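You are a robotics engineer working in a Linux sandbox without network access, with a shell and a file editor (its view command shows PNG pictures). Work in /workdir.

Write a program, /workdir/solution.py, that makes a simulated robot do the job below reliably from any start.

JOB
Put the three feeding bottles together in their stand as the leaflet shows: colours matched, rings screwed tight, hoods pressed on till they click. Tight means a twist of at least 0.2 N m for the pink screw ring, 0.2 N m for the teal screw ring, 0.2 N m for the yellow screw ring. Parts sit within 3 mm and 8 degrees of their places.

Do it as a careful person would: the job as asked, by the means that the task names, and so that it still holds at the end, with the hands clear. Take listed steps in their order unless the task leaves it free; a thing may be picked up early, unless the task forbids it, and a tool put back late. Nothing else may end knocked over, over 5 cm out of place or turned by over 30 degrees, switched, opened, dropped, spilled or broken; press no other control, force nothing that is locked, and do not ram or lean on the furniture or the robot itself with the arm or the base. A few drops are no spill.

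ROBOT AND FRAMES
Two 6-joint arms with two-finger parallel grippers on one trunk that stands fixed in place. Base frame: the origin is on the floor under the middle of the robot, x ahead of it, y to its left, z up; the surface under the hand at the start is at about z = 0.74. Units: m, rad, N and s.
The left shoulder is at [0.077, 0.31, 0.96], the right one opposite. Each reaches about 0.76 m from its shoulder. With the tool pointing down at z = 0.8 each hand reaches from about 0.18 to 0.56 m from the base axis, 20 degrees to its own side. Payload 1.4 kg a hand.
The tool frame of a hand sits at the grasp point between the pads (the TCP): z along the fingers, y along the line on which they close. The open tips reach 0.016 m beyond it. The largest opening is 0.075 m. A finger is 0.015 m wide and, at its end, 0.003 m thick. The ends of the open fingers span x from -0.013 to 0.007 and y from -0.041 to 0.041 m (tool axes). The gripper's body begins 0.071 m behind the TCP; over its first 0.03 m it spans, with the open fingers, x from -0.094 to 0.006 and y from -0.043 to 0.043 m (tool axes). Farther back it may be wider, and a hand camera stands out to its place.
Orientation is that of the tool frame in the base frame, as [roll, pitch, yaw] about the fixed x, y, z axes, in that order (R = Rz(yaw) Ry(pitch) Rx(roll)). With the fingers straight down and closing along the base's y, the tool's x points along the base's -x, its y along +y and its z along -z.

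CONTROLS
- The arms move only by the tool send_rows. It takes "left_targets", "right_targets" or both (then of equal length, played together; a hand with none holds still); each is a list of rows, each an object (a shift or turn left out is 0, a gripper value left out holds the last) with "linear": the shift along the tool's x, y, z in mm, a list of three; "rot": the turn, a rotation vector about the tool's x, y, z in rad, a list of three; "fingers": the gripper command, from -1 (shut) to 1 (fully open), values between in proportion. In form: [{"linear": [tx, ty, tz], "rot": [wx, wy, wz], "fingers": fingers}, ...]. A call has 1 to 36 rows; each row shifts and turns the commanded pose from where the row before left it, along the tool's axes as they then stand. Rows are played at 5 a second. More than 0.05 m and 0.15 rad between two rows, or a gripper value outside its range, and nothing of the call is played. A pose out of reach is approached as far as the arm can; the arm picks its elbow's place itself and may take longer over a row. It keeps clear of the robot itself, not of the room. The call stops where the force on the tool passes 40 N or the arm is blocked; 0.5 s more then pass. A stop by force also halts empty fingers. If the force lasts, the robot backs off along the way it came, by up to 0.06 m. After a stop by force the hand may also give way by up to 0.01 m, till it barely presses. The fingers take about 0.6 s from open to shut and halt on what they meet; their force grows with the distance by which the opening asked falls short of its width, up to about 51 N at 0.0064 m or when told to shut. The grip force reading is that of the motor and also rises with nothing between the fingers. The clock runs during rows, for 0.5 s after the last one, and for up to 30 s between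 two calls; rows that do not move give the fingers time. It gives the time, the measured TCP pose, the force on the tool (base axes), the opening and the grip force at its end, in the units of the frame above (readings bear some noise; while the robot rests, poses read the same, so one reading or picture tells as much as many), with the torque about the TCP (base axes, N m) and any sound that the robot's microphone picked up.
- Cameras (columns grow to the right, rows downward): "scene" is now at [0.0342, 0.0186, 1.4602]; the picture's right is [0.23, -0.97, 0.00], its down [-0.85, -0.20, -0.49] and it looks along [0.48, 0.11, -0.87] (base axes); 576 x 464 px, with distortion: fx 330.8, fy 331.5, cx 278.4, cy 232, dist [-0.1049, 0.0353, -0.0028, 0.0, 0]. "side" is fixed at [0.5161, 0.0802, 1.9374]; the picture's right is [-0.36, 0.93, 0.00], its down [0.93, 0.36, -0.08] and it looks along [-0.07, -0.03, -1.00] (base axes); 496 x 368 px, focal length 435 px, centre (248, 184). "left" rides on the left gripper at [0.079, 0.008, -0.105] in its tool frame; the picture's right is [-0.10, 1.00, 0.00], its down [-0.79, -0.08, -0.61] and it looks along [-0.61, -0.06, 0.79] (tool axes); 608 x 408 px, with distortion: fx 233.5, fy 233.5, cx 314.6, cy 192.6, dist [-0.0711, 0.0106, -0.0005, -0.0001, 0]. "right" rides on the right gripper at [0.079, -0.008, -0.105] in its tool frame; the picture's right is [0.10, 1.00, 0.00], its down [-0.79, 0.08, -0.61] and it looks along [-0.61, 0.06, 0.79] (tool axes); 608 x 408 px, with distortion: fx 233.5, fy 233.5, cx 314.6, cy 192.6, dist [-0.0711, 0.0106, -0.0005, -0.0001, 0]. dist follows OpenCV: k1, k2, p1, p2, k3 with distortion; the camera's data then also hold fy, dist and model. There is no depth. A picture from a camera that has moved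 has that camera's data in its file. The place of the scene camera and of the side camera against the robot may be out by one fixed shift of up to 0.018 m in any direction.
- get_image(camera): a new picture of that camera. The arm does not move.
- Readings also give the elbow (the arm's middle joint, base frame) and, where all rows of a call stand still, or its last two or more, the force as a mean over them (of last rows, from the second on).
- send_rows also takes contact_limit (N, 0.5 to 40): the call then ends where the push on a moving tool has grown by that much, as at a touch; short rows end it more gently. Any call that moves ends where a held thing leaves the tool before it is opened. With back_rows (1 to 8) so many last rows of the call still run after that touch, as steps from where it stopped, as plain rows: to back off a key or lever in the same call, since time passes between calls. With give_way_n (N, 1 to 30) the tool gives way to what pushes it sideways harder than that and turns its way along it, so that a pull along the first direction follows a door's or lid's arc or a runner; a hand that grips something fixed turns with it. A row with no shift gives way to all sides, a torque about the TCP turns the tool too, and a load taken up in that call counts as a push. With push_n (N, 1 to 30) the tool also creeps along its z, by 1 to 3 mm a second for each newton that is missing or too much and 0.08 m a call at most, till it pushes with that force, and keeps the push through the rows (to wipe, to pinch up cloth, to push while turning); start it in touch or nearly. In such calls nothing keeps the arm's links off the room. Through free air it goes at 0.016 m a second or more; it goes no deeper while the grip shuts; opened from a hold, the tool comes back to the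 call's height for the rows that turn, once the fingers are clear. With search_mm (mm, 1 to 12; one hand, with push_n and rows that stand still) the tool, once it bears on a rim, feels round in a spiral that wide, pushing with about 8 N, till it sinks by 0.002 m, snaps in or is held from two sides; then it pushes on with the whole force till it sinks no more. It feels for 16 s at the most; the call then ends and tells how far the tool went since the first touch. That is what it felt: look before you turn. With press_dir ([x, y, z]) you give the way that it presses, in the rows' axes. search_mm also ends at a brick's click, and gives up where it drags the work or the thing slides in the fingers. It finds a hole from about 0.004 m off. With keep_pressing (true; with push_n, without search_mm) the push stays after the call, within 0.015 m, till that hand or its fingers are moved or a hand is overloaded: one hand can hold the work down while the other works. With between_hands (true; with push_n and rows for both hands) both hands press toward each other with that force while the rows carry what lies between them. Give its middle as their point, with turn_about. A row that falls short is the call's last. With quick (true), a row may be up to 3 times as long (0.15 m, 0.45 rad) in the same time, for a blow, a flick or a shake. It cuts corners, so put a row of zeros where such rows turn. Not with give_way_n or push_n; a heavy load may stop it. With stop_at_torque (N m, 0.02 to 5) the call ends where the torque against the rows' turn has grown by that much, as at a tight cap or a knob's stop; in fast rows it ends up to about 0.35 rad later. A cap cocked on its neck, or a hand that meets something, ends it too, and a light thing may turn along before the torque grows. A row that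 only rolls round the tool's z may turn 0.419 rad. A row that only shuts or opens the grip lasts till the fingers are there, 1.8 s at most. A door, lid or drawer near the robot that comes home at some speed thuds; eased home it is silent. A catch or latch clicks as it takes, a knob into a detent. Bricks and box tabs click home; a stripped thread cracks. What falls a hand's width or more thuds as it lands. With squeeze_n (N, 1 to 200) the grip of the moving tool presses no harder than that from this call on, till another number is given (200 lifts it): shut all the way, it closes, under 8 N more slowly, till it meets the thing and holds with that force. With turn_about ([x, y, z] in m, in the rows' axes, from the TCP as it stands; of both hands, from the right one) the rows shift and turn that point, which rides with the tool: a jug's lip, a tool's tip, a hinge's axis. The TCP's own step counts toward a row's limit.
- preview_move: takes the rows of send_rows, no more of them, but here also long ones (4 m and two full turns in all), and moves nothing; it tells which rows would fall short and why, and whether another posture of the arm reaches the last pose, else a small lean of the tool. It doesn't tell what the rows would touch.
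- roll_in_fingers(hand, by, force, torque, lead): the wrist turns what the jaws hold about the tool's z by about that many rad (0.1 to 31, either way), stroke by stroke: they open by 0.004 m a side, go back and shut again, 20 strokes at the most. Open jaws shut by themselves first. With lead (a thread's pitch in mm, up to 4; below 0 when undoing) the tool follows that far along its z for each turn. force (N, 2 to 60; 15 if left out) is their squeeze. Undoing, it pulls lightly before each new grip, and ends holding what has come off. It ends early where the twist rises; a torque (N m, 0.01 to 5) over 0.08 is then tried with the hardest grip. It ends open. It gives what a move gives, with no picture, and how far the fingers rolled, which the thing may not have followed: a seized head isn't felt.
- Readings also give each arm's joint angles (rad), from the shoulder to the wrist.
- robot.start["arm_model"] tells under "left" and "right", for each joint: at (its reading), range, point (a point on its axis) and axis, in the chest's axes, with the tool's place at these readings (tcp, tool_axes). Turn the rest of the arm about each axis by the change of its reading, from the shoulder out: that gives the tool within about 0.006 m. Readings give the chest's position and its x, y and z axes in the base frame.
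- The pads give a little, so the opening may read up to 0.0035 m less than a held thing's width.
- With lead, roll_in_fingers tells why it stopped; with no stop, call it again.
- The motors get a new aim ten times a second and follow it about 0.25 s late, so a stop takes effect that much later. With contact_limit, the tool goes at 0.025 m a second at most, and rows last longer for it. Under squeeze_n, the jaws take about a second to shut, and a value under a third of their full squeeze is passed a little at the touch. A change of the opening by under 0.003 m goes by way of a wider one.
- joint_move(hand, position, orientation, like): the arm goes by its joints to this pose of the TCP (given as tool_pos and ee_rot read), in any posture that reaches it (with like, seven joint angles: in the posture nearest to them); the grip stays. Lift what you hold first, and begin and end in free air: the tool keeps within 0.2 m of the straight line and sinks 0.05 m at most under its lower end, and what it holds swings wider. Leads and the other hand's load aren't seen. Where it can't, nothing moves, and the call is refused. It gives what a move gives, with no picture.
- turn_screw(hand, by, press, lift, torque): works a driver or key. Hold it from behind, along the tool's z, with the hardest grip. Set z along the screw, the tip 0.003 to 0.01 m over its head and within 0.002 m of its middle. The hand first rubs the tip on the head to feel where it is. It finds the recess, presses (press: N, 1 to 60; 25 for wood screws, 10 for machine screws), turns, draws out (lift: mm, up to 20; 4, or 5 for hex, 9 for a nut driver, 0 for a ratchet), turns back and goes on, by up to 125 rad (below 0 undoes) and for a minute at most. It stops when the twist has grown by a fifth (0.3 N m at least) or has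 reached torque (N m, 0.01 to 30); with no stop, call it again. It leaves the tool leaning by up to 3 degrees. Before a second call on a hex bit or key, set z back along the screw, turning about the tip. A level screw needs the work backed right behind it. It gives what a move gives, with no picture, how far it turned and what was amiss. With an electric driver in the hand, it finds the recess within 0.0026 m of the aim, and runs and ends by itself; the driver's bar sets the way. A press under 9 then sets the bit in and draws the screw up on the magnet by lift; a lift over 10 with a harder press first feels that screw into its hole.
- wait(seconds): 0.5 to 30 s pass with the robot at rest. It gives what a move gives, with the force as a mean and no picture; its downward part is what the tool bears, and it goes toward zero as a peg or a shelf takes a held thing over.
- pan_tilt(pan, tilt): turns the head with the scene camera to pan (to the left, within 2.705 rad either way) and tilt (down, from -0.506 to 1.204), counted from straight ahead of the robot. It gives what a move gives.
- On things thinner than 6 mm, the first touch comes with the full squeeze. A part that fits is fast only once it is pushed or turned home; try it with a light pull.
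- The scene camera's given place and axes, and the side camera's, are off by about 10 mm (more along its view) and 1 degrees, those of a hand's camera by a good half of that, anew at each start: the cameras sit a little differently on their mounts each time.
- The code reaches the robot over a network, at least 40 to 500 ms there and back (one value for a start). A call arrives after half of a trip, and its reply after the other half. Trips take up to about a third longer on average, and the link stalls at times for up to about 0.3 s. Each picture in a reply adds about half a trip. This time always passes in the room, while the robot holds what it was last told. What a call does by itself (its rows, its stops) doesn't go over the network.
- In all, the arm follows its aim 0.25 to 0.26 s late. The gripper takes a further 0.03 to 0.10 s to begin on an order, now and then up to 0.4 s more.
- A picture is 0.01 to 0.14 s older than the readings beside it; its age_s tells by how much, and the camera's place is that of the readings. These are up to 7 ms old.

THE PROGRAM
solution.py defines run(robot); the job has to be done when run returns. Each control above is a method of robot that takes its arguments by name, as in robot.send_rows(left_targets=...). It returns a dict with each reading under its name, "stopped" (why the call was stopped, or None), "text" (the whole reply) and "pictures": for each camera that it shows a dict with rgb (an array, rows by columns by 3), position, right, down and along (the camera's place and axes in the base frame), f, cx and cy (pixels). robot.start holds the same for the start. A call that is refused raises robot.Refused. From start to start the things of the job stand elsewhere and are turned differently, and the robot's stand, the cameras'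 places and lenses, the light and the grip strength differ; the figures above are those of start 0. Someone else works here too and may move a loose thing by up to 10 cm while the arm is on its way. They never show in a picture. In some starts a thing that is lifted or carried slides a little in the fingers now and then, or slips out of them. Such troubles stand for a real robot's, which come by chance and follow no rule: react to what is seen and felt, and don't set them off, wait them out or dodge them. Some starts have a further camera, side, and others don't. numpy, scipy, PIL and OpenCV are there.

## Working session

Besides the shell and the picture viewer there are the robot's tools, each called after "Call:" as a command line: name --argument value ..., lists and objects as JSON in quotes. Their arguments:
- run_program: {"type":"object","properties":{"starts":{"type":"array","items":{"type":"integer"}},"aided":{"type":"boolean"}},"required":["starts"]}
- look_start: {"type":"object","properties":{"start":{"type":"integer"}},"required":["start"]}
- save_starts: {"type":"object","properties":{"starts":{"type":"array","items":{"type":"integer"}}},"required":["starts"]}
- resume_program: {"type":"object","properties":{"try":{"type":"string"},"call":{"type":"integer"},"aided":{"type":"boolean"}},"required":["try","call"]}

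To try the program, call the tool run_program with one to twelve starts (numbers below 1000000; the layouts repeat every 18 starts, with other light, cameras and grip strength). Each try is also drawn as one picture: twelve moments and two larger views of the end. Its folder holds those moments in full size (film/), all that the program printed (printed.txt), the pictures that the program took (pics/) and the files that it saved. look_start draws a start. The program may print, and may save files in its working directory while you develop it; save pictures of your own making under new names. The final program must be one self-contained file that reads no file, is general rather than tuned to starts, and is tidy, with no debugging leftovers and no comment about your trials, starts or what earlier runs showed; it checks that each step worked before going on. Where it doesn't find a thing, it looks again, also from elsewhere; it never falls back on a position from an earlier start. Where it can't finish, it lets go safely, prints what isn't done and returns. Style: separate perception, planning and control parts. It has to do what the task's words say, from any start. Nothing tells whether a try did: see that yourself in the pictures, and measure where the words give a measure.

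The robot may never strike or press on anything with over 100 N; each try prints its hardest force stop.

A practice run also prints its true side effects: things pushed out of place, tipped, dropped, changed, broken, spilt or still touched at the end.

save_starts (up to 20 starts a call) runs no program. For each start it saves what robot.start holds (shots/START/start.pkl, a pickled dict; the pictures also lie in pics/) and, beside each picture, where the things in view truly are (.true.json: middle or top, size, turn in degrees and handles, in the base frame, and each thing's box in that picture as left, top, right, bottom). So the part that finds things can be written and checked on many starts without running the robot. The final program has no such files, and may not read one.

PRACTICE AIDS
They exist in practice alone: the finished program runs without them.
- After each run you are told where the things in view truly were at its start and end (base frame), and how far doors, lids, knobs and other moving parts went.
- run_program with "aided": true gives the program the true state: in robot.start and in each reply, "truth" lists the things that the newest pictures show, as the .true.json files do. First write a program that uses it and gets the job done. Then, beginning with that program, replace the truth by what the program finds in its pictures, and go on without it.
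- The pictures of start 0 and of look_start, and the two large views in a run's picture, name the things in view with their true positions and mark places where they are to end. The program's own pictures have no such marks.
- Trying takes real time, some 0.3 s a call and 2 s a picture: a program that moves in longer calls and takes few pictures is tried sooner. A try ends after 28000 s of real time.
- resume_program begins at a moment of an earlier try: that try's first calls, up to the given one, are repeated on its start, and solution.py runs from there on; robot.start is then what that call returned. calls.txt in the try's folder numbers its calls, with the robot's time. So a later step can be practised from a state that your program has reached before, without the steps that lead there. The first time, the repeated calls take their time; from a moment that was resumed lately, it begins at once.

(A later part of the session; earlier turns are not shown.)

```bash
cd /workdir; sed -n 1,400p src/e_job.py
```

```text
# ======================================================================================
# The job
# ======================================================================================

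# how hard a bottle is pressed down, in N: while all of it is turned, along the free thread, and at the thread's end
LIGHT_PRESS, EASY_PRESS, FIRM_PRESS = 1, 16, 27
TASKS = STEPS + ("handles",)


class Job:
    TRIES = 8

    def __init__(self, robot):
        self.world = World()
        self.link = Link(robot, self.world)
        self.planner = Planner(self.world)
        self.arms = {hand: Arm(self.link, hand) for hand in HANDS}
        self.bottles = {part.colour: part for part in self.world.parts if part.kind == "bottle"}
        self.done = set()
        self.turned = dict.fromkeys(COLOURS, 0.0)
        self.hemmed_in = set()

    # ---- moving

    def go(self, arm, joints):
        other = self.arms[HANDS[arm.hand == "left"]]
        if joints is not PARKED[arm.hand]:
            self.park(other)
        if not np.isfinite(joints).all():
            raise Trouble(f"out of the {arm.hand} arm's reach")
        arm.travel(self.planner.path(arm.hand, joints, arm.gap, arm.load))

    def park(self, arm):
        if norm(arm.tool.joints - PARKED[arm.hand]) > 0.2:
            self.go(arm, PARKED[arm.hand])

    # ---- looking

    def look(self, camera, review=()):
        """Take a picture and bring the world up to date; gives the things seen."""
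        picture = self.link.picture(camera)
        return self.world.track(picture) | self.world.discover(picture, review)

    def look_at(self, arm, thing, near=None, used=()):
        points = carry(thing.pose, thing.shape.points)
        points = points[points[:, 2] > points[:, 2].max() - 0.05]
        subject = [thing] + self.world.parts_at(thing.pose) * (thing.kind != "collar")
        self.go(arm, self.planner.view(arm.hand, points[:: len(points) // 15], arm.gap, arm.load, near, subject,
                                       0.17 + 0.03 * len(used), used))

    def inspect(self, arm, thing, near=None):
        """Look at a thing from close by, and from elsewhere if it is not seen; tells whether it was."""
        used = []
        for _ in range(3):
            self.look_at(arm, thing, near, used)
            before = thing.pose
            if thing in self.look(arm.hand, [thing]):
                if norm(thing.position - before[:3, 3]) < 0.012:
                    return True
            used.append(self.world.cameras[arm.hand].position)
        return False

    def overview(self):
        """Look at the whole table with the head's camera."""
        for arm in self.arms.values():
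            self.park(arm)
        return self.look("scene")

    def sweep(self, arm, spots, until=lambda: False):
        """Look down at spots of the table from high up."""
        for spot in spots:
            if until():
                break
            points = spot + revolve([(0.05, 0.03), (0.11, 0.03)], np.arange(8) * np.pi / 4)
            self.go(arm, self.planner.view(arm.hand, points, arm.gap, subject=self.world.things, distance=0.33))
            self.look(arm.hand, [part for part in self.world.parts if part.kind in ("straw", "collar")])

    def tour(self, until=lambda: False):
        """Look at every region of the table with the hands' cameras."""
        table, half = self.world.table
        for hand, side in (("right", -1), ("left", 1)):
            spots = np.array([(-0.7, 0.05), (-0.2, 0.05), (-0.1, 0.4), (-0.1, 0.7), (-0.65, 0.75), (-0.65, 0.45)])
            self.sweep(self.arms[hand], carry(table, np.c_[spots * half * (1, side), np.zeros(len(spots))]), until)

    def survey(self):
        """Raise the arms out of the way, learn how the cameras sit, and find everything."""
        world = self.world
        for arm in self.arms.values():
            arm.synchronise()
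            arm.travel(densify(np.array([arm.tool.joints, PARKED[arm.hand]]), 0.025))
        self.link.call("pan_tilt", pan=0.2, tilt=1.0)
        scene = self.link.picture("scene")
        world.find_table(scene)
        world.find_leaflet(scene)
        world.discover(scene)
        for arm, opening in product(self.arms.values(), (0.038, 0.056, 0.075)):
            arm.open(opening)
            world.measure(self.link.picture(arm.hand), world.grippers[arm.hand])
        self.tour()
        world.find_table(scene)
        world.find_leaflet(scene)
        self.tour(lambda: all(thing.times_seen > 1 for thing in world.things if thing is not world.leaflet))

    def find(self, things):
        """Look everywhere for things that are lost."""
        def all_found():
            return not any(thing.lost for thing in things)

        for thing in things:
            thing.may_have_fallen |= thing.lost
        self.overview()
        self.tour(all_found)

    # ---- taking and setting down

    def nearer_arm(self, thing):
        return self.arms[min(HANDS, key=lambda hand: norm(thing.position - ARM_BASE[hand]))]

    def holder(self, part):
        return next((arm for arm in self.arms.values() if arm.load is part), None)

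    def route(self, part, colour):
        return Route(self.planner, part, self.world.seat(part.kind, colour), "early" if part in self.hemmed_in else "now")

    def pick(self, part, colour):
        """Take a part with whichever hand serves best; gives that arm."""
        pick = self.route(part, colour).best_pick()
        for _ in range(3):
            arm = self.arms.get(pick.hand) or self.nearer_arm(part)
            part.loosen(part.spread((2, 2, 0), (0, 0, 2)))
            if not self.inspect(arm, part, None if pick.hand is None else part.pose @ pick.grasp):
                part.misses += 2
                raise Trouble(f"the {part} is not where it was")
            pick = self.route(part, colour).best_pick(arm.hand)
            if pick.hand == arm.hand:
                break
        else:
            raise Trouble(f"no way to take the {part}")
        arm.open(pick.site.opening * MM)
        before, target = part.pose, part.pose @ pick.grasp
        part.tried_grasps.append(target)
        over_top = np.clip(carry(before, part.shape.points)[:, 2].max() - target[2, 3] + 0.022, 0.025, 0.055)
        hovers = arm.tool.solve(backed_off(target, np.linspace(over_top, 0.025, 5)[:, None]))
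        self.go(arm, hovers[np.argmax(np.isfinite(posture_cost(hovers - arm.tool.offset)))])
        self.look(arm.hand)
        if norm(part.position - before[:3, 3]) > 5 * MM or part.refuted and len(part.tried_grasps) < 4:
            raise Trouble(f"the {part} has moved")
        self.close_on(arm, part, pick)
        arm.glide(backed_off(arm.tool.pose, ENTRIES[part.kind].clear if self.world.parts_at(before) else 0.03), learn=False)
        self.look(arm.hand)
        return arm

    def close_on(self, arm, part, pick):
        target, site = part.pose @ pick.grasp, pick.site
        arm.settle(backed_off(target, 0.016), site.contact, tries=2)
        arm.settle(target, site.contact, tries=3)
        arm.grip(SQUEEZE[part.kind] * site.firmness)
        spread = (0.7, 0.4, 0.7), 3 if part.kind in ("collar", "straw") else 0.7
        if abs(arm.gap / MM + 1 - site.width) > max(5, 0.2 * site.width):
            hard_to_get = part.kind == "straw" and (arm.stretched or site.cost > 2)
            if not (hard_to_get and 3 * MM < arm.gap < 44 * MM):
                arm.open(site.opening * MM)
                arm.glide(backed_off(target, 0.04), learn=False)
                part.loosen(part.spread((6, 6, 1), (1, 1, 12)))
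                part.may_have_fallen, part.sightings = True, []
                raise Trouble(f"the fingers did not close well on the {part}")
            site, spread = replace(site, width=arm.gap / MM, seat_tilt=-1), (3, 12)
        part.place(arm.tool, site.squared(part.kind, inv(arm.tool.pose) @ part.pose), *spread, site.contact)
        arm.load, arm.site = part, site

    def hover(self, arm, goal, height):
        """Carry the load to a height over its goal, and look at how it lies in the fingers."""
        self.go(arm, arm.tool.solve(shift(height * Z) @ goal @ inv(arm.load.local)))
        self.look(arm.hand)

    @staticmethod
    def carrying(arm, goal, height=0.0):
        """The tool pose that holds the load at a height over a goal."""
        return shift(height * Z) @ goal @ inv(arm.load.local)

    def let_go(self, arm):
        arm.load.tried_grasps = []
        arm.open(arm.site.opening * MM)
        arm.glide(backed_off(arm.tool.pose, 0.03), speed=6 * MM, learn=False)

    def set_down(self, arm, goal):
        """Put the load on the table."""
        part = arm.load
        self.hover(arm, goal, 0.03)
        arm.settle(self.carrying(arm, goal, 6 * MM), tries=2)
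        arm.glide(self.carrying(arm, goal, -1 * MM), speed=2 * MM, learn=False)
        part.place(None, shift((part.position - goal[:3, 3]) * (1, 1, 0)) @ goal, (4, 4, 1), 4)
        self.let_go(arm)

    # ---- putting parts on

    @staticmethod
    def is_down(arm, goal):
        part = arm.load
        return part.position[2] - goal[2, 3] < ENTRIES[part.kind].good or part.kind == "hood" and arm.heard_click

    def lower(self, arm, goal):
        """Lower the load straight into its seat; where it catches on a rim, lift it and try a little to each side."""
        part, entry = arm.load, ENTRIES[arm.load.kind]
        foot = carry(part.local, part.shape.points[:, 2].min() * Z)[0]
        inward = np.arctan2(*(ARM_BASE[arm.hand] - goal[:3, 3])[1::-1])
        for aside in np.r_[[0 * Z], revolve([(entry.aside, 0)], inward + np.array([0, 90, 270, 180]) * DEG)]:
            if aside.any():
                arm.glide(shift(8 * MM * Z) @ arm.tool.pose, self.carrying(arm, shift(aside) @ goal, entry.touch + 6 * MM), learn=False)
            arm.settle(self.carrying(arm, shift(aside) @ goal, entry.touch), foot)
            arm.glide(self.carrying(arm, shift(aside) @ goal, entry.aim), speed=2.5 * MM, learn=False)
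            if self.is_down(arm, goal):
                return

    def slip_over(self, arm, goal):
        """Hook one side of a collar over the neck, draw it in against the neck, then level and lower it."""
        entry, underside = ENTRIES["collar"], 20 * MM * Z

        def hooked(side, degrees, aside, height):
            tipped = about(underside, spin(X, -side * degrees * DEG))
            return self.carrying(arm, goal @ shift(side * aside * MM * Y) @ tipped, entry.touch + height * MM)

        ways = np.array([[hooked(side, tip, 4, 9), hooked(side, tip, 4, 0), hooked(side, tip, -2, 0), hooked(side, 0, -1, -5)]
                         for tip in (14, 8) for side in (-1, 1)])
        terrain = Terrain(self.world, self.world.parts_at(goal))
        costs = self.planner.costs(terrain, arm.hand, ways[:, 1], arm.gap, lift=0.017) + (0, 0, 8, 8)
        first, *rest = ways[np.argmin(costs)]
        arm.settle(first, arm.site.contact)
        arm.glide(*rest, self.carrying(arm, goal, entry.aim), speed=2.5 * MM, learn=False)

    def put_on(self, arm, colour, goal):
        """Take the load into its seat, and feel by its height whether it got there."""
        part, entry = arm.load, ENTRIES[arm.load.kind]
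        turn = inv(self.world.seat(part.kind, colour)) @ goal
        self.hover(arm, goal, entry.clear)
        moved, goal = goal[:3, 3], self.world.seat(part.kind, colour) @ turn
        if norm(goal[:3, 3] - moved) > 8 * MM:
            raise Trouble("the stand has moved")
        arm.heard_click = False
        (self.slip_over if part.kind == "collar" else self.lower)(arm, goal)
        if not self.is_down(arm, goal):
            arm.glide(self.carrying(arm, goal, entry.clear), learn=False)
            self.doubt_stand(colour)
            raise Trouble(f"the {part} did not go down into its seat")
        if part.kind == "hood":
            self.press_home(arm, goal)
            goal = shift((SEATS["hood"] - HOOD_ON_RING) * Z) @ goal
        self.attach(part, colour, goal)
        self.let_go(arm)

    def attach(self, part, colour, pose):
        """Take it that a part sits in its place, and moves with its bottle from now on."""
        parent = self.world.stand if part.kind == "bottle" else self.bottles[colour]
        part.place(parent, inv(parent.pose) @ pose, 0.6, (0.3, 0.3, 6))
        part.may_have_fallen = False
        self.doubt_stand(colour)

    def doubt_stand(self, colour):
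        """Work on a bottle may shift it in its well, and the stand on the table."""
        stand, bottle = self.world.stand, self.bottles[colour]
        stand.loosen(stand.spread((0.7, 0.7, 0), (0, 0, 0.3)))
        if bottle.parent is stand:
            bottle.loosen(bottle.spread((0.6, 0.6, 0), 0))

    def press_home(self, arm, goal):
        """Press a hood down, harder and harder, till it clicks or the push is far more than a click takes."""
        pose, force = self.carrying(arm, goal, -3 * MM), 0
        for wanted in np.minimum((7, 10, 14, 19), press_limit(arm.tool.joints[None])[0]):
            arm.push([pose] * 4, np.linspace(force, wanted, 4)[:, None] * PRESS, goal[:3, 3])
            force = wanted
            if arm.heard_click:
                break
        arm.push([pose] * 4, np.linspace(force, 1, 4)[:, None] * PRESS, goal[:3, 3])

    def check_seated(self, arm, part, colour):
        """Look whether a part sits straight and fully down; if it does not, its step is to be done again."""
        used, askew = [], []
        while len(used) < 3 and len(askew) < 2:
            self.look_at(arm, part, arm.tool.pose, used)
            picture = self.link.picture(arm.hand)
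            self.world.track(picture, leave_out=[part])
            seen, pose = self.world.seen_askew(picture, part)
            if seen and pose is None:
                return
            askew += [pose] if seen else []
            used.append(picture.camera.position)
        if askew:
            part.place(None, askew[-1], 2.5, 5)
            part.may_have_fallen = part.kind == "straw"
        else:
            seat = part.parent, part.local
            part.lose()
            self.find([part])
            if not part.known:
                part.place(*seat, 0.6, (0.3, 0.3, 6))
                return
        raise Trouble(f"the {part} is not in its seat")

    # ---- screwing

    def grip_to_turn(self, part, angle, press):
        """Grip a ring or hood where it can best be turned; gives the arm, its pose and the stroke."""
        stand = self.world.stand.pose
        sides = (stand @ spin(Z, np.array([-30, 0, 30, 150, 180, 210]) * DEG))[:, :3, 0] if press == FIRM_PRESS else [np.zeros(3)]

        def worth(stroke):
            return stroke.merit - 0.3 * (norm(self.arms[stroke.hand].tool.position - part.position) + stroke.side @ stand[:3, 1])

        stroke = max((self.planner.stroke(hand, part, abs(angle), press, side) for hand in HANDS for side in sides), key=worth)
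        if stroke.start is None:
            raise Trouble(f"no way to turn the {part}")
        arm, site = self.arms[stroke.hand], SITES[part.kind][0]
        start = spin(Z, -stroke.angle * (angle < 0)) @ stroke.start
        arm.open(STROKE_OPENING)
        self.go(arm, arm.tool.solve(shift(part.position + 0.03 * Z) @ start))
        self.look(arm.hand)
        pose = shift(part.position) @ start
        arm.settle(pose, site.contact)
        arm.grip(200)
        if abs(arm.gap / MM + 1 - site.width) > 3:
            arm.open(STROKE_OPENING)
            raise Trouble(f"the fingers did not close well on the {part}")
        return arm, pose, stroke

    def twist(self, part, angle, press, wedge=0.0):
        """One stroke of up to an angle, clockwise if positive; gives the angle turned and whether the twist grew tight.

        The bottle is loose in its well. It is pressed down to keep it from turning along; for
        the hard end of the thread it is also leant, so that it wedges against the wall of the well.
        """
        arm, pose, stroke = self.grip_to_turn(part, angle, press)
        centre, leaning, wrench = part.position, stroke.side.any(), holding(stroke.side, stroke.press, wedge)

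        def held(turn, lean):
            sunk = THREAD_PITCH * turn / (2 * np.pi) * (press != LIGHT_PRESS)
            return wedging(centre, stroke.side, lean) @ shift(-sunk * Z) @ about(centre, spin(Z, -turn)) @ pose

        shares = np.linspace(0, 1, 6)
        phases = [(lean, 3 * lean * PRESS) for lean in shares if leaning] + [(1, wrench * share) for share in shares[1:]]
        stopped = arm.push([held(0, lean) for lean, _ in phases], [push for _, push in phases], centre)
        if not stopped:
            turns = np.linspace(0, np.sign(angle) * stroke.angle, 2 + int(stroke.angle / (3 if leaning else 7) / DEG))
            stopped = arm.push([held(turn, 1) for turn in turns], [wrench] * len(turns), centre, stop_at_torque=TIGHT)
        turned = np.sign(angle) * (wrap(-np.sign(angle) * yaw_of(arm.tool.pose @ inv(held(0, 1))) - 2.5) + 2.5)
        arm.push([held(turned, lean) for lean, _ in phases[::-1]] + [held(turned, 0)],
                 [push * (not stopped) for _, push in phases[::-1]] + [0 * PRESS], centre)
        arm.open(STROKE_OPENING)
        arm.glide(backed_off(arm.tool.pose, 0.022), speed=6 * MM, learn=False)
        self.doubt_stand(part.colour)
        return turned, "torque" in (stopped or "")

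    def handle_turn(self, colour, doubt):
        """Look how far a bottle's handles stand turned, anticlockwise, from the line of the stand."""
        collar = self.world.part("collar", colour)
        arm = min(self.arms.values(), key=lambda arm: norm(arm.tool.position - collar.position))
        collar.loosen(collar.spread(0, (0, 0, doubt)))
        used = []
        for _ in range(4):
            if used:
                self.look_at(arm, collar, arm.tool.pose, used[1:])
            picture = self.link.picture(arm.hand)
            self.world.track(picture, leave_out=[collar])
            if self.world.find_turn(picture, collar):
                break
            used.append(picture.camera.position)
        return wrap(yaw_of(collar.pose) - yaw_of(self.world.stand.pose), np.pi)

    def screw(self, ring):
        """Turn a ring down its thread until the twist is high, or until it takes the held-down bottle along."""
        colour, handles, hard_strokes = ring.colour, self.handle_turn(ring.colour, 2), 0
        for _ in range(30):
            left = THREAD_TURN - self.turned[colour]
            firm = left < 50 * DEG or hard_strokes > 0
            angle = np.clip(left + 8 * DEG, 18 * DEG, 60 * DEG) if firm else left - 35 * DEG
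            turned, tight = self.twist(ring, angle, FIRM_PRESS if firm else EASY_PRESS, 0.38 + 0.1 * hard_strokes)
            before, handles = handles, self.handle_turn(colour, 10)
            along = wrap(before - handles - 45 * DEG, np.pi) + 45 * DEG
            self.turned[colour] += turned - along
            sunk = THREAD_PITCH * min(self.turned[colour], THREAD_TURN) / (2 * np.pi)
            ring.place(ring.parent, shift((RING_ON_THREAD - sunk) * Z), 0.3, 0)
            hard_strokes = (hard_strokes + 1) * (tight or along > 4 * DEG + 0.05 * turned)
            if hard_strokes and self.turned[colour] > THREAD_TURN - (4, 4, 60, 200, 200)[hard_strokes - 1] * DEG:
                return
            if hard_strokes > 4:
                break
        raise Trouble(f"the {ring} does not get tight")

    def align_handles(self, grip, tolerance):
        """Turn a whole bottle, by its tight ring or its hood, until the handles are in line."""
        for _ in range(5):
            off = self.handle_turn(grip.colour, 5)
            if abs(off) < tolerance:
                return
            self.twist(grip, off, LIGHT_PRESS)
        raise Trouble(f"the {grip.colour} handles are not in line")

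    # ---- the steps

    def assemble(self, part, colour):
        """Do one step on one bottle, from whatever state it is in."""
```

```bash
cd /workdir; sed -n 400,800p src/e_job.py
```

```text
        """Do one step on one bottle, from whatever state it is in."""
        seat = self.world.seat(part.kind, colour)
        fell_in = part.may_have_fallen and norm(part.position - seat[:3, 3]) < 5 * MM and tilt_of(part.pose) < 8 * DEG
        if fell_in and part.kind != "hood" and not self.holder(part):
            self.attach(part, colour, shift(seat[:3, 3]) @ spin(Z, yaw_of(part.pose)))
            self.check_seated(self.nearer_arm(part), part, colour)
        for _ in range(4):
            if part.rides_on(self.world.stand):
                break
            arm = self.holder(part) or self.pick(part, colour)
            goal, final = self.route(part, colour).best_goal(arm.hand, arm.site)
            if final:
                self.aim(arm, colour, goal)
                goal, final = self.route(part, colour).best_goal(arm.hand, arm.site)
            if final:
                self.put_on(arm, colour, goal)
                if not (part.kind == "hood" and arm.heard_click):
                    self.check_seated(arm, part, colour)
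            else:
                self.set_down(arm, goal)
        if not part.rides_on(self.world.stand):
            raise Trouble(f"the {part} is still on the table")
        if part.kind == "ring":
            self.screw(part)
            self.align_handles(part, 3.5 * DEG)

    def aim(self, arm, colour, goal):
        """Look at the seat past the load, from close to where the arm will work."""
        bottle, stand, used = self.bottles[colour], self.world.stand, []
        near = self.carrying(arm, goal, ENTRIES[arm.load.kind].clear)
        for _ in range(3):
            before = self.world.well(colour)[:3, 3]
            heights = [-0.039] if arm.load is bottle else [0.065, 0.045, 0]
            points = before + revolve([(0.03, height) for height in heights], np.arange(10) * np.pi / 5)
            self.go(arm, self.planner.view(arm.hand, points, arm.gap, arm.load, near, self.world.parts_at(shift(before)),
                                           0.17 + 0.03 * len(used), used))
            seen = self.look(arm.hand) & {stand, *self.world.parts_at(self.world.well(colour))}
            if seen and norm(self.world.well(colour)[:3, 3] - before) < 0.012:
                return
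            used.append(self.world.cameras[arm.hand].position)
        stand.misses += 2
        raise Trouble("the stand is not where it was")

    def next_task(self, kind, colours, tries):
        """The part and the bottle to go on with; like parts are shared out so that they travel least."""
        for colour in colours:
            for part in self.world.parts_at(self.world.well(colour)):
                if part.kind == kind:
                    return part, colour
        parts = [part for part in self.world.parts if part.kind == kind and part.known and not part.rides_on(self.world.stand)]
        held = [part for part in parts if part.parent is not None]
        pairs = [(part, colour) for part in held or parts for colour in colours if part.colour == colour or part.colour not in COLOURS]
        if not pairs:
            raise Trouble(f"no {kind} is to be seen")
        if held or len(pairs) == 1:
            return min(pairs, key=lambda pair: norm(pair[0].position - self.world.well(pair[1])[:3, 3]))
        costs = {pair: min(self.route(*pair).best_pick().cost, 99) for pair in pairs}
        count = min(len(parts), len(colours))
        plans = [list(zip(some, order)) for some in permutations(parts, count) for order in permutations(colours, count)]
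        plan = min(plans, key=lambda plan: sum(costs.get(pair, 999) for pair in plan))
        return min(plan, key=lambda pair: costs.get(pair, 999) + 10 * tries[kind, pair[1]])

    def put_aside(self, arm):
        """Set the load down wherever that is easiest."""
        self.set_down(arm, self.planner.nearest_rest(arm.hand, arm.load, arm.site.opening * MM))

    def bring_forward(self, part):
        """Move a part to a handier place if the standing bottles would later bar the way to it."""
        colour = part.colour if part.colour in COLOURS else "teal"
        later = Route(self.planner, part, self.world.seat(part.kind, colour), "later").best_pick().cost
        self.hemmed_in = {part}
        for _ in range(4 * (later > 25 and self.route(part, colour).best_pick().cost < later - 12)):
            try:
                arm = self.holder(part) or self.pick(part, colour)
                self.set_down(arm, self.route(part, colour).best_goal(arm.hand, arm.site)[0])
                break
            except Trouble as trouble:
                print(f"Bringing the {part} forward: {trouble}")
        self.hemmed_in = set()

    def prepare(self, kind, colours):
        """Free the hands of other parts, and find what a step needs."""
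        for arm in self.arms.values():
            if arm.load and (arm.load.kind != kind or arm.load.colour in set(COLOURS) - set(colours)):
                self.put_aside(arm)
        needed = [thing for thing in self.world.things if thing.kind in (kind, "stand") and thing.parent is None]
        if any(thing.misses > 1 or not thing.known for thing in needed):
            self.find(needed)

    def work(self):
        """Go on with the earliest step that is not done, until none is left or its bottle is given up."""
        self.survey()
        for part in self.world.parts:
            if part.known and part.kind != "bottle":
                self.bring_forward(part)
        tries = Counter()
        while todo := [(kind, colour) for kind in TASKS for colour in COLOURS
                       if (kind, colour) not in self.done and max(tries[task, colour] for task in TASKS) < self.TRIES]:
            kind, colour = todo[0]
            colours = [other for step, other in todo if step == kind]
            try:
                self.prepare(kind, colours)
                if kind == "handles":
                    self.align_handles(self.world.part("hood", colour), 5 * DEG)
                else:
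                    part, colour = self.next_task(kind, colours, tries)
                    self.assemble(part, colour)
                self.done.add((kind, colour))
            except Trouble as trouble:
                print(f"The {kind} of the {colour} bottle: {trouble}")
                tries[kind, colour] += 1

    def finish(self):
        """Put down whatever is still held, take the hands away, and say what is left undone."""
        for arm in self.arms.values():
            try:
                if arm.load:
                    self.put_aside(arm)
                arm.open(WIDEST)
                self.park(arm)
            except Trouble as trouble:
                print(f"The {arm.hand} arm stays where it is: {trouble}")
        left = [f"{kind} of the {colour} bottle" for kind in TASKS for colour in COLOURS if (kind, colour) not in self.done]
        print("Not done: " + ", ".join(left) if left else "All three bottles are put together.")


def run(robot):
    job = Job(robot)
    try:
        job.work()
    except Trouble as trouble:
        print(trouble)
    job.finish()
```

```bash
cd /workdir; cat src/c_plan.py
```

```text
# ======================================================================================
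# Planning: collisions
# ======================================================================================

def lattice(xs, ys, zs, step):
    return np.array(list(product(*(np.linspace(a, b, 1 + int(np.ceil((b - a) / step))) for a, b in (xs, ys, zs)))))


def finger_section(z):
    """Back, front and thickness of a finger at a depth along the tool's z, all in millimetres."""
    depths, *columns = np.array(FINGER[::-1]).T
    return [np.interp(z, depths, column) for column in columns]


def hand_cloud():
    """Points on the shut gripper, and the way each one goes as it opens."""
    finger = np.concatenate([lattice((back, front), (0, thickness), (z, z), 16)
                             for z in (16, 12, 6, 0, -7, -15, -24, -31, -38, -46, -54)
                             for back, front, thickness in [finger_section(z)]])
    body = np.concatenate([lattice((-94, 6), (-46, 46), (-70, -70), 20), lattice((20, 60), (-10, 10), (-104, -104), 20),
                           lattice((-9, 15), (-16, 16), (-18, 8), 16) + CAMERA_AT,
                           revolve([(33, z) for z in (-90, -112, -135)], np.arange(8) * np.pi / 4) - 44 * X])
    sides = np.repeat([0.5, -0.5, 0], [len(finger), len(finger), len(body)])
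    return np.r_[finger, finger * (1, -1, 1), body] * MM, sides[:, None] * Y


HAND_CLOUD, HAND_OPENING = hand_cloud()
WRIST_CLOUD = lattice((-35, 110), (-42, 42), (-38, 100), 45) * MM
FOREARM_CLOUD = lattice((60, 210), (-38, 38), (20, 20), 38) * MM
ROOMY = 26 * MM
# one arm waits in this posture while the other works
PARKED = {"left": np.array([0.5, -0.6, 0.1, 0.9, 0, 0]), "right": np.array([0, -0.6, 0.1, 0.9, 0, 0])}


class Terrain:
    """A height map of all that stands still, widened step by step to give rough distances."""

    CELL = 2 * MM
    CORNER = np.array([-0.05, -0.75])
    SIZE = np.array([600, 925])
    WIDENINGS = (1, 1, 2, 3, 5)
    DISTANCES = np.float32([-1, 1 * MM, 3 * MM, 6 * MM, 11 * MM, 19 * MM])
    TRUNK = block((-50, 165), (-500, 500), (0, 850)).points * MM

    def __init__(self, world, leave_out=(), towers=None):
        """With towers, the bottles are taken to stand in their wells already, up to that height."""
        table, half = world.table
        solids = [carry(table, block((-1, 1), (side * half[1], side * 1.5), (0, 2)).points) for side in (-1, 1)]
        for thing in world.things:
            if thing.known and thing not in leave_out and not isinstance(thing.parent, Tool):
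                solids += np.split(carry(thing.pose, thing.shape.points), thing.shape.starts[1:-1])
        if towers:
            solids += [world.well(colour)[:3, 3] * (1, 1, 0) + solid([(0.03, towers)]).points for colour in COLOURS]
        levels = [np.full(self.SIZE, TABLE, np.float32)]
        for points in sorted(solids + [self.TRUNK], key=lambda points: points[:, 2].max()):
            cells = ((points[:, :2] - self.CORNER) / self.CELL * 16).astype(np.int32)[:, ::-1]
            cv2.fillConvexPoly(levels[0], cv2.convexHull(cells), max(points[:, 2].max(), TABLE), shift=4)
        for cells in self.WIDENINGS:
            disc = np.hypot(*np.ogrid[-cells:cells + 1, -cells:cells + 1]) < cells + 0.3
            levels.append(cv2.dilate(levels[-1], disc.view(np.uint8)))
        self.levels = np.stack(levels, -1)

    def heights(self, points):
        cells = np.clip((points[..., :2] - self.CORNER) / self.CELL + 0.5, 0, self.SIZE - 1).astype(np.int32)
        return self.levels[cells[..., 0], cells[..., 1]]

    def clearance(self, points, upward=1.0):
        """The least distance of each cloud of points from the terrain; headroom counts upward times."""
        headroom = (points[..., 2:].astype(np.float32) - self.heights(points)).min(-2)
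        return np.minimum(np.maximum(upward * headroom, self.DISTANCES).min(-1), ROOMY)


# ======================================================================================
# Planning: ways to hold each part
# ======================================================================================

@dataclass(frozen=True)
class Site:
    """A place on a part at which the fingers may close, in millimetres and degrees."""
    at: tuple
    width: float
    opening: float
    tip: float
    cost: float = 0.0
    seat_tilt: float = -1.0
    turn: float = 0.0
    roll: float = 0.0
    floored: bool = False
    firmness: float = 1.0

    @property
    def contact(self):
        """The site as seen from the tool."""
        return np.array([-2, 0, 16 - self.tip]) * MM

    @property
    def frame(self):
        return shift(np.array(self.at) * MM) @ spin(Z, self.turn * DEG) @ spin(X, self.roll * DEG)

    def squared(self, kind, pose):
        """A part's pose from the tool once the pads have centred it and turned it square to themselves."""
        site = max(pose @ symmetries(kind) @ self.frame, key=lambda site: site[1, 1] - 20 * norm(site[:3, 3] - self.contact))
        squaring = about(site[:3, 3], small_move(np.r_[0, 0, 0, np.cross(site[:3, 1], Y)]))
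        return shift(-site[1, 3] * Y) @ squaring @ pose

    def grasp(self, tilt):
        """The tool's pose on the part. Its tips pass the site by tip; if floored, they go no lower when tilted."""
        corners = np.array([(x, 0, z) for z, *xs, _ in FINGER[:3] for x in xs]) * MM - self.contact
        lift = self.floored * max((corners @ (np.sin(tilt), 0, np.cos(tilt))).max() - self.tip * MM, 0)
        ahead = self.floored * 2.5 * MM * np.sin(tilt)
        return self.frame @ shift((ahead, 0, lift)) @ spin(Y, -tilt) @ DOWN @ shift(-self.contact)

    def fouls(self, points):
        """Whether points of the part, given from the tool, meet the gripper anywhere but at the pads."""
        x, y, z = points.T / MM
        back, front, thickness = finger_section(z)
        beside = (abs(y) > self.width / 2 + 2) & (abs(y) < self.opening / 2 + thickness + 2)
        return (((beside | (z < -48)) & (z < 17.5) & (x > back - 1.5) & (x < front + 1.5)).any()
                or norm(points / MM - CAMERA_AT).min() < 22)


SITES = {
    "bottle": [Site((0, 0, 26), 55, 75, tip=16, seat_tilt=100),
               Site((0, 0, 52), 42.6, 66, tip=8, cost=2, seat_tilt=100, floored=True)],
    "collar": [*(Site((0, 0, 23.5), 56, 75, tip=8, cost=abs(turn) / 30, seat_tilt=60, turn=turn)
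                 for turn in range(-30, 31, 15)),
               *(Site((0, 0, 23.5), 56, 66, tip=5, cost=2.5, seat_tilt=60, turn=turn) for turn in (-57, -46, 46, 57)),
               *(Site((48, 0, 17), 8, 30, tip=8, cost=4, seat_tilt=75, turn=turn) for turn in (0, 180)),
               *(Site((49.8, 0, -7.7), 9, 22, tip=6, cost=4, seat_tilt=90, turn=90 * side, roll=16 * side) for side in (-1, 1)),
               *(Site((radius * np.cos(angle * DEG), radius * np.sin(angle * DEG), 23.5), width, 26, tip=6, cost=3,
                      turn=angle + side, roll=roll) for angle in (45, 68, 90, 112, 135) for side in (-90, 90)
                 for roll, radius, width in ((-90, 25, 7), (0, 24, 9), (90, 25, 7)))],
    "straw": [Site((0, 0, 30), 41.4, 62, tip=10, seat_tilt=100),
              Site((0, 0, 30), 41.4, 52, tip=7, cost=2, seat_tilt=100),
              Site((0, 0, 37), 26.5, 42, tip=4, cost=12, seat_tilt=60, floored=True, firmness=0.55),
              *(Site((0, 0, height), 6.8, 26, tip=6, cost=cost) for height, cost in ((6, 3), (-5, 4))),
              *(Site((0, 10, 30), 21, 38, tip=5, cost=10, turn=90 + roll, roll=roll, firmness=0.55) for roll in (-90, 90)),
              Site((0, 0, 30), 41.4, 50, tip=4, cost=5, seat_tilt=100),
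              *(Site((0, -1.7 * side, 32.3), 32, opening, tip=7, cost=cost, roll=45 * side)
                for side in (-1, 1) for opening, cost in ((52, 4), (44, 6)))],
    "teat": [Site((0, 0, -8.5), 35.6, 58, tip=7.5, seat_tilt=66, floored=True),
             Site((0, 0, 12.5), 12.4, 36, tip=6, cost=3, floored=True)],
    "ring": [Site((0, 0, -0.5), 56.6, 75, tip=6, seat_tilt=48, floored=True),
             Site((0, 0, -0.5), 56.6, 66, tip=6, cost=2, seat_tilt=48, floored=True)],
    "hood": [Site((0, 0, -8), 54, 75, tip=10, seat_tilt=42, floored=True),
             Site((0, 0, 6), 52.6, 75, tip=10, cost=2, floored=True, firmness=0.35)],
}
SQUEEZE = {"bottle": 40, "collar": 40, "straw": 15, "teat": 12, "ring": 30, "hood": 30}


def symmetries(kind):
    """The turns that leave a part looking the same."""
    return spin(Z, np.linspace(0, 2 * np.pi, 2 if kind == "collar" else 48, endpoint=False))


def end_on(kind, eyes, degrees):
    """How nearly eyes, given in a part's frame, look along a straw, whose head then hides the way it points."""
    return (kind == "straw") * ramp(np.arccos(abs(eyes[:, 2]) / norm(eyes)) / DEG, degrees, 22)


Holds = namedtuple("Holds", "sites poses costs seatable")


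@lru_cache(None)
def holds(kind):
    """All holds on a kind of part; poses[hold, turn] runs over the part's symmetries."""
    mix = np.random.default_rng(0)
    body = np.concatenate([mix.dirichlet(np.full(len(piece.points), 1 / len(piece.points)), 400) @ piece.points
                           for piece in SHAPES[kind].pieces])
    found = [(site, site.grasp(tilt * DEG), site.cost + (tilt / 60) ** 2, abs(tilt) <= site.seat_tilt)
             for site in SITES[kind] for tilt in range(-132, 133, 12 if site.roll or site.cost > 2.5 and kind == "collar" else 6)]
    sites, poses, costs, seatable = zip(*[hold for hold in found if not hold[0].fouls(carry(inv(hold[1]), body))])
    costs = costs + 4 * end_on(kind, carry(np.array(poses), CAMERA_AT[None] * MM)[:, 0], 37)
    return Holds(sites, symmetries(kind) @ np.array(poses)[:, None], costs, np.array(seatable))


# ======================================================================================
# Planning: grasps, relays, views and paths
# ======================================================================================

class Trouble(Exception):
    """A step did not work out; the job looks again and tries anew."""


def backed_off(tools, distance):
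    """Tool pose(s) raised in the plane of the pads."""
    way = Z - tools[..., 2, 1, None] * tools[..., :3, 1]
    return shift(distance * way / norm(way)[..., None]) @ tools


def posture_cost(joints):
    """Grows as joint readings near their ends, a straight elbow or a locked wrist; infinite past them."""
    spare = np.minimum(joints - JOINT_LOW, JOINT_HIGH - joints).min(-1)
    bend, side = joints[..., 2] - STRAIGHT_ELBOW, abs(joints[..., 4])
    cost = (2 * ramp(spare, 0.3, 0.05) ** 2 + 10 * ramp(bend, 0.65, 0.15) ** 3 + 3 * ramp(side, 0.3, 1.4) ** 2
            + 0.15 * joints[..., 5] ** 2 + 3 * ramp(joints[..., 1], -0.3, -0.9))
    return np.where((spare > 0.04) & (side < 1.4) & (abs(joints[..., 0]) < 1.45), cost, np.inf)


def densify(joints, step):
    way = np.r_[0, np.cumsum(abs(np.diff(joints, axis=0)).max(1))]
    return resample(joints, way, np.linspace(0, way[-1], 2 + int(way[-1] / step)))


def press_limit(joints, wrench=PRESS):
    """How hard an arm can press before its command leads it so far that it counts as blocked."""
    tools = link_frames(joints)[:, -1, :3, 3]
    led = link_frames(joints + yielding(joints, tools, 15 * wrench))[:, -1, :3, 3]
    return 15 * GREATEST_LEAD / norm(led - tools)


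def wedging(centre, side, share=1.0):
    """The motion that leans a bottle to a side, on the edge of its bottom, until it wedges in its well."""
    edge = centre * (1, 1, 0) + (TABLE + 6 * MM) * Z + 26.4 * MM * side
    return about(edge, spin(np.cross(Z, side), share * 6.5 * DEG))


def holding(side, press, moment=0.0):
    """The force that presses a leant bottle onto the edge of its bottom, and the moment that wedges it."""
    return np.r_[press * (0.1 * side - Z), moment * np.cross(Z, side)]


GREATEST_LEAD = 0.085
STROKE_OPENING = 0.07
Stroke = namedtuple("Stroke", "merit hand start angle press side")


class Planner:
    def __init__(self, world):
        self.world = world
        self.random = np.random.default_rng(1)

    def clearance(self, terrain, hand, joints, gap, upward=1.0, load=None):
        """How far the arm, with its load, stays from everything else at each of several postures."""
        frames = self.world.tools[hand].frames(joints)
        gripper = carry(frames[:, 6], HAND_CLOUD + np.reshape(gap, (-1, 1, 1)) * HAND_OPENING)
        clouds = [gripper, carry(frames[:, 3], WRIST_CLOUD), carry(frames[:, 2], FOREARM_CLOUD)]
        if load is not None:
            clouds.append(carry(frames[:, 6] @ load.local, load.shape.points[:: 1 + len(load.shape.points) // 120]))
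        other = HANDS[hand == "left"]
        own, others = frames[:, 2:, None, :3, 3], self.world.tools[other].frames(PARKED[other])[:, :3, 3]
        from_self = np.minimum(norm(own - others).min((1, 2)) - 0.15, frames[:, 3:, 0, 3].min(1) - 0.11)
        return np.minimum(terrain.clearance(np.concatenate(clouds, 1), upward), from_self)

    def costs(self, terrain, hand, tools, gaps, lift=0.03):
        """What it costs to bring the open fingers to each tool pose and to lift them away again."""
        tool, layout = self.world.tools[hand], tools.shape[:-2]
        tools, gaps = tools.reshape(-1, 4, 4), np.broadcast_to(gaps, layout).ravel()
        out = np.where((abs(tools[:, 2, 1]) < 0.75) & (tools[:, 2, 2] < 0.2), 6 * tools[:, 2, 1] ** 2, np.inf)
        for weight, distance in ((1.0, 0.0), (0.3, lift)):
            chosen = np.flatnonzero(np.isfinite(out))
            joints = tool.solve(backed_off(tools[chosen], distance))
            out[chosen] += weight * posture_cost(joints - tool.offset)
            joints, chosen = joints[np.isfinite(out[chosen])], chosen[np.isfinite(out[chosen])]
            for first in range(0, len(chosen), 500):
                batch = slice(first, first + 500)
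                room = self.clearance(terrain, hand, joints[batch], gaps[chosen[batch]], upward=4.0)
                out[chosen[batch]] += np.where(room > 2 * MM, weight * 1.5 * (ROOMY / np.maximum(room, MM) - 1), np.inf)
        return out.reshape(layout)

    def relay_poses(self, terrain, part, tilts):
        """Poses in which a part could be set down on free table, to be taken up anew."""
        def free(points, level):
            return (terrain.heights(points)[..., level] < TABLE + MM) & (self.world.inside_table(points) > 0.015)

        spots = lattice((0.24, 0.62), (-0.4, 0.75), (TABLE, TABLE), 0.012)
        spots = spots[free(spots, 5)]
        around = revolve([(radius, 0) for radius in (0.04, 0.055, 0.07, 0.09)], np.arange(24) * np.pi / 12)
        merits = free(spots[:, None] + around, 2).mean(1) - np.maximum(*(norm(spots - base) for base in ARM_BASE.values()))
        poses = []
        for tilt in tilts:
            yaws = np.arange(0, 360 if tilt else 360 / len(symmetries(part.kind)), 45)
            for rest in spin(Z, yaws * DEG) @ spin(X, tilt * DEG):
                points = carry(rest, part.shape.points)
                merit = np.where(free(spots[:, None] + points[:: len(points) // 60], 4).all(1), merits, -np.inf)
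                for _ in range(3 if len(yaws) > 1 else 6):
                    if np.isfinite(merit.max()):
                        spot = spots[np.argmax(merit)]
                        poses.append(shift(spot - points[:, 2].min() * Z) @ rest)
                        merit[norm(spots - spot) < 0.09] = -np.inf
        return np.reshape(poses, (-1, 4, 4))

    def nearest_rest(self, hand, part, gap):
        """The most nearly upright pose in which a held part can touch down on free table."""
        terrain = Terrain(self.world)
        poses = combine(self.relay_poses(terrain, part, range(0, 181, 15)), symmetries(part.kind)[::1 + 2 * (part.kind != "collar")])
        costs = self.costs(terrain, hand, poses @ inv(part.local), gap)
        if not np.isfinite(costs).any():
            raise Trouble(f"no place to put the {part}")
        return poses[np.argmin(costs + 20 * tilt_of(poses))]

    def open_view(self, hand, load):
        """Where a hand's camera shows neither its own gripper nor its load."""
        camera, gripper = self.world.cameras[hand], self.world.grippers[hand]
        hidden = (~camera.picture.valid).astype(np.uint8)
        for thing in filter(None, (gripper, load)):
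            for patch in sketch(camera.picture, thing.shape, None, inv(camera.local) @ thing.local):
                cv2.fillConvexPoly(hidden, patch.pixels.astype(np.int32), 1)
        hidden[[0, -1]] = hidden[:, [0, -1]] = 1
        return ~grow(hidden.view(bool), 10)

    def view(self, hand, points, gap, load=None, near=None, subject=(), distance=0.17, used=()):
        """Joints at which a hand's camera sees points from a distance: near a tool pose, away from the eyes used."""
        tool, camera, uniform = self.world.tools[hand], self.world.cameras[hand], self.random.uniform
        centre, count = points.mean(0), 1500
        heading = np.arctan2(*(centre - ARM_BASE[hand])[1::-1])
        tools = (shift(centre + uniform((-0.17, -0.17, distance - 0.15), (0.17, 0.17, distance + 0.03), (count, 3)))
                 @ spin(Z, heading + uniform(-2, 2, count)) @ spin(Y, uniform(-1.1, 0.3, count))
                 @ spin(X, uniform(-0.5, 0.5, count)) @ DOWN)
        if near is not None:
            tools = np.r_[tools, shift(uniform((-0.08, -0.08, 0.01), (0.08, 0.08, 0.13), (count, 3))) @ near
                          @ spin(X, uniform(-0.3, 0.3, count)) @ spin(Y, uniform(-0.3, 0.3, count))]
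        joints = tool.solve(tools)
        costs = 0.15 * posture_cost(joints - tool.offset) + (0.5 * norm(joints - tool.joints) if near is None
                                                             else 2 * norm(joints - np.nan_to_num(tool.solve(near))))
        tools, joints, costs = (values[np.isfinite(costs)] for values in (tools, joints, costs))
        eyes = (tools @ camera.local)[:, None, :3, 3]
        shown = pick_pixels(self.open_view(hand, load), camera.picture.to_pixels(carry(inv(tools @ camera.local), points)))
        rays = points + np.linspace(0.05, 0.8, 16)[:, None, None, None] * (eyes - points)
        shown &= (rays[..., 2] > Terrain(self.world, subject).heights(rays)[..., 0]).all(0)
        costs += 8 * (1 - shown.mean(1)) + 3 * abs(norm(eyes[:, 0] - centre) / distance - 1)
        if subject and tilt_of(subject[0].pose) > 45 * DEG:
            costs += 6 * end_on(subject[0].kind, carry(inv(subject[0].pose), eyes[:, 0]), 65)
        for eye in used:
            costs += 3 * ramp(norm(eyes[:, 0] - eye), 0.12, 0.02)
        best = np.argsort(costs)[:400]
        room = self.clearance(Terrain(self.world), hand, joints[best], gap if load else WIDEST, load=load)
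        if not (room > 0.018).any():
            raise Trouble("no free view")
        return joints[best[room > 0.018][0]]

    def path(self, hand, goal, gap, load=None):
        """Closely spaced joints from here to a goal: straight if that is free, else up, across and down."""
        tool, terrain = self.world.tools[hand], Terrain(self.world)

        def climb(joints, height, stray):
            pose = tool.frames(joints)[-1]
            *drift, pitch = stray * self.random.normal((-0.02, 0, 0, -0.3), (0.05, 0.05, 0, 0.35))
            rises = np.arange(0, height - pose[2, 3], 0.015)[1:, None]
            pitching = about(pose[:3, 3], spin(spin(Z, joints[0])[:3, 1], pitch * ramp(rises[:, 0], 0, 0.12)))
            steps = tool.solve(shift(rises * Z + ramp(rises, 0.03, 0.12) * drift) @ pitching @ pose)
            steps = steps[np.isfinite(steps).all(1)] - tool.offset
            return np.vstack([joints, np.clip(steps, JOINT_LOW + 0.04, JOINT_HIGH - 0.04) + tool.offset])

        # a load is carried low, so that it does not fall far if it slips
        heights = np.arange(min(tool.position[2], tool.frames(goal)[-1, 2, 3], 1.0), 1.13, 0.025)
        trials = sorted(product(heights, range(8)), key=lambda trial: trial[0] + (0.012 if load else 0.3) * trial[1])
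        best = np.inf, np.inf, None
        for count, (height, variant) in enumerate(trials):
            joints = densify(np.r_[climb(tool.joints, height, variant > 0), climb(goal, height, variant > 0)[::-1]], 0.025)
            room = self.clearance(terrain, hand, joints, gap, load=load)
            way = np.r_[0, np.cumsum(norm(np.diff(tool.frames(joints)[:, -1, :3, 3], axis=0)))]
            lack = (np.minimum(ROOMY, np.minimum(room[0] + 0.3 * way, room[-1] + 0.3 * (way[-1] - way))) - room).max()
            best = min(best, (way[-1] + 50 * lack, lack, joints), key=lambda tried: tried[0])
            if best[1] < np.interp(count, (10, 30), (3, 8)) * MM:
                break
        if best[1] > 21 * MM:
            raise Trouble("no free path")
        return best[2]

    def stroke(self, hand, ring, angle, press, side):
        """The best way to turn a ring or hood clockwise by up to an angle, pressed down and leant to a side."""
        options, tool = holds(ring.kind), self.world.tools[hand]
        usable = options.seatable & np.array([site is SITES[ring.kind][0] for site in options.sites])
        tools = shift(ring.position) @ options.poses[usable, ::-1]
        terrain, leant = Terrain(self.world, self.world.parts_at(ring.pose)), wedging(ring.position, side) @ tools
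        costs = self.costs(terrain, hand, np.array([tools, leant]), STROKE_OPENING).max(0)
        costs += 6 * (tools[..., :3, 1] @ np.cross(Z, side)) ** 2
        strength = np.zeros(costs.shape)
        strength[costs < 14] = press_limit(tool.solve(leant[costs < 14]), holding(side, 1))
        step, best = 2 * np.pi / tools.shape[1], Stroke(-np.inf, hand, None, 0, 0, side)
        weakest, dearest = strength, costs
        for steps in range(1, 1 + min(int(np.ceil(angle / step)), 26)):
            jump = norm(tool.solve(np.roll(tools, -steps, 1)) - tool.solve(np.roll(tools, 1 - steps, 1))) > 0.45
            weakest = np.minimum(weakest, np.roll(strength, -steps, 1)) * ~jump
            dearest = np.maximum(dearest, np.roll(costs, -steps, 1))
            turn = min(steps * step, angle)
            merit = np.where(weakest > 0, np.log(turn) + 3 * np.minimum(weakest / press, 1) - 0.08 * dearest, -np.inf)
            index = np.unravel_index(np.argmax(merit), merit.shape)
            if merit[index] > best.merit:
                start = shift(-ring.position) @ tools[index]
                best = Stroke(merit[index], hand, start, turn, min(weakest[index], press), side)
        return best


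Pick = namedtuple("Pick", "cost hand site grasp")


class Route:
    """The cheapest way of a part to its seat: straight there, or set down on the table and taken anew."""

    RELAY_COST = 5.0
    SKEWS = [(x * DEG, z * DEG) for x in range(-30, 31, 10) for z in range(-30, 31, 10) if 0 < np.hypot(x, z) < 33]

    def __init__(self, planner, part, seat, when="now"):
        """When is "now", "later" (once the earlier steps are done) or "early" (to a relay that will be in reach later)."""
        self.planner, self.part, self.seat, self.holds = planner, part, seat, holds(part.kind)
        world, self.early = planner.world, when == "early"
        gone = [part] + [other for other in world.parts if when == "later" and STEPS.index(other.kind) < STEPS.index(part.kind)]
        towers = None if when == "now" else max(seat[2, 3] + part.shape.points[:, 2].max(), TABLE + 0.13)
        self.around_relays = Terrain(world, gone, towers)
        self.terrain = Terrain(world, gone) if self.early else self.around_relays
        self.around_seat = Terrain(world, gone + world.parts_at(seat))
        self.gaps = np.array([[site.opening * MM] for site in self.holds.sites])
        self.entry = ENTRIES[part.kind].clear
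        self.seating = {hand: self._reach(self.around_seat, hand, seat[None], self.holds.seatable, lift=self.entry)[0]
                        for hand in HANDS}

    def _reach(self, terrain, hand, poses, wanted=slice(None), stride=1, **options):
        """The cost of each hold on the part at each of its poses."""
        out = np.full((len(poses), len(self.gaps)), np.inf)
        tools = poses[:, None, None] @ self.holds.poses[wanted, ::stride]
        out[:, wanted] = self.planner.costs(terrain, hand, tools, self.gaps[wanted], **options).min(2)
        return out

    @cached_property
    def relays(self):
        """The relay poses, the cost from each to the seat, and for each hand the cost onward from each hold."""
        poses = self.planner.relay_poses(self.around_relays, self.part, [rest[0] for rest in usual_rests(self.part.kind)])
        shaky = (self.part.kind == "collar") & (tilt_of(poses) < 0.5)
        reach = {hand: self._reach(self.around_relays, hand, poses, stride=1 if self.part.kind == "collar" else 3)
                 for hand in HANDS}
        onward = self.seating
        for _ in range(2):
            rest = np.min([(reach[hand] + self.holds.costs + onward[hand]).min(1) for hand in HANDS], 0)
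            rest += self.RELAY_COST * (1 + 2 * shaky)
            onward = {hand: np.vstack([self.seating[hand], reach[hand] + rest[:, None]]).min(0) for hand in HANDS}
        if self.early:
            onward = {hand: (reach[hand] + rest[:, None]).min(0, initial=np.inf) for hand in HANDS}
        return poses, rest, onward

    def picks(self, skews):
        """For each hand and skew: the best grasp of each hold on the part where it lies, and its cost."""
        contacts = np.array([[site.contact] for site in self.holds.sites])
        widths = np.array([[site.width * MM] for site in self.holds.sites])
        for hand, (x, z) in product(HANDS, skews):
            if norm(self.part.position - ARM_BASE[hand]) < 0.85:
                grasps = self.holds.poses @ about(contacts, spin(X, x) @ spin(Z, z))
                tools = self.part.pose @ grasps
                costs = self.planner.costs(self.terrain, hand, tools, self.gaps) + self.holds.costs[:, None] + 20 * np.hypot(x, z)
                if self.planner.world.parts_at(self.part.pose):
                    costs += np.minimum(self.planner.costs(self.terrain, hand, tools, widths), 25)
                for tool in self.part.tried_grasps:
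                    costs += 4 * ramp(np.linalg.norm(tools - tool, axis=(2, 3)), 0.7, 0.2)
                yield hand, grasps[np.arange(len(grasps)), costs.argmin(1)], costs.min(1)

    def best_pick(self, ready=None):
        def cheapest(onward):
            found = [Pick(np.inf, None, None, None)]
            for hand, grasps, costs in picks:
                total = costs + onward[hand] - 2 * (hand == ready)
                found.append(Pick(total.min(), hand, self.holds.sites[total.argmin()], grasps[total.argmin()]))
            return min(found, key=lambda pick: pick.cost)

        def easiest():
            return min((costs.min() for *_, costs in picks), default=np.inf)

        picks = list(self.picks([(0, 0)]))
        if easiest() > 11:
            picks += self.picks(self.SKEWS)
        direct = cheapest(self.seating)
        return cheapest(self.relays[2]) if self.early or direct.cost > easiest() + self.RELAY_COST + 2 else direct

    def best_goal(self, hand, site):
        """Where to take the part as it lies in the hand: a pose, and whether that is its seat."""
        def cheapest(terrain, poses, extra, **options):
            poses = poses[:, None] @ symmetries(self.part.kind)
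            costs = self.planner.costs(terrain, hand, poses @ inv(self.part.local), site.opening * MM, **options) + extra
            return (costs.min(), poses.reshape(-1, 4, 4)[np.argmin(costs)]) if costs.size else (np.inf, None)

        fit_to_seat = site.seat_tilt > 0 and np.pi - tilt_of(self.part.local) < (site.seat_tilt + 10) * DEG
        seated = cheapest(self.around_seat, self.seat[None], 0 if fit_to_seat and not self.early else np.inf, lift=self.entry)
        relayed = cheapest(self.terrain, self.relays[0], self.relays[1][:, None]) if seated[0] > self.RELAY_COST + 2 else seated
        if min(seated[0], relayed[0]) == np.inf:
            return self.planner.nearest_rest(hand, self.part, site.opening * MM), False
        return (seated[1], True) if seated[0] <= relayed[0] else (relayed[1], False)
```

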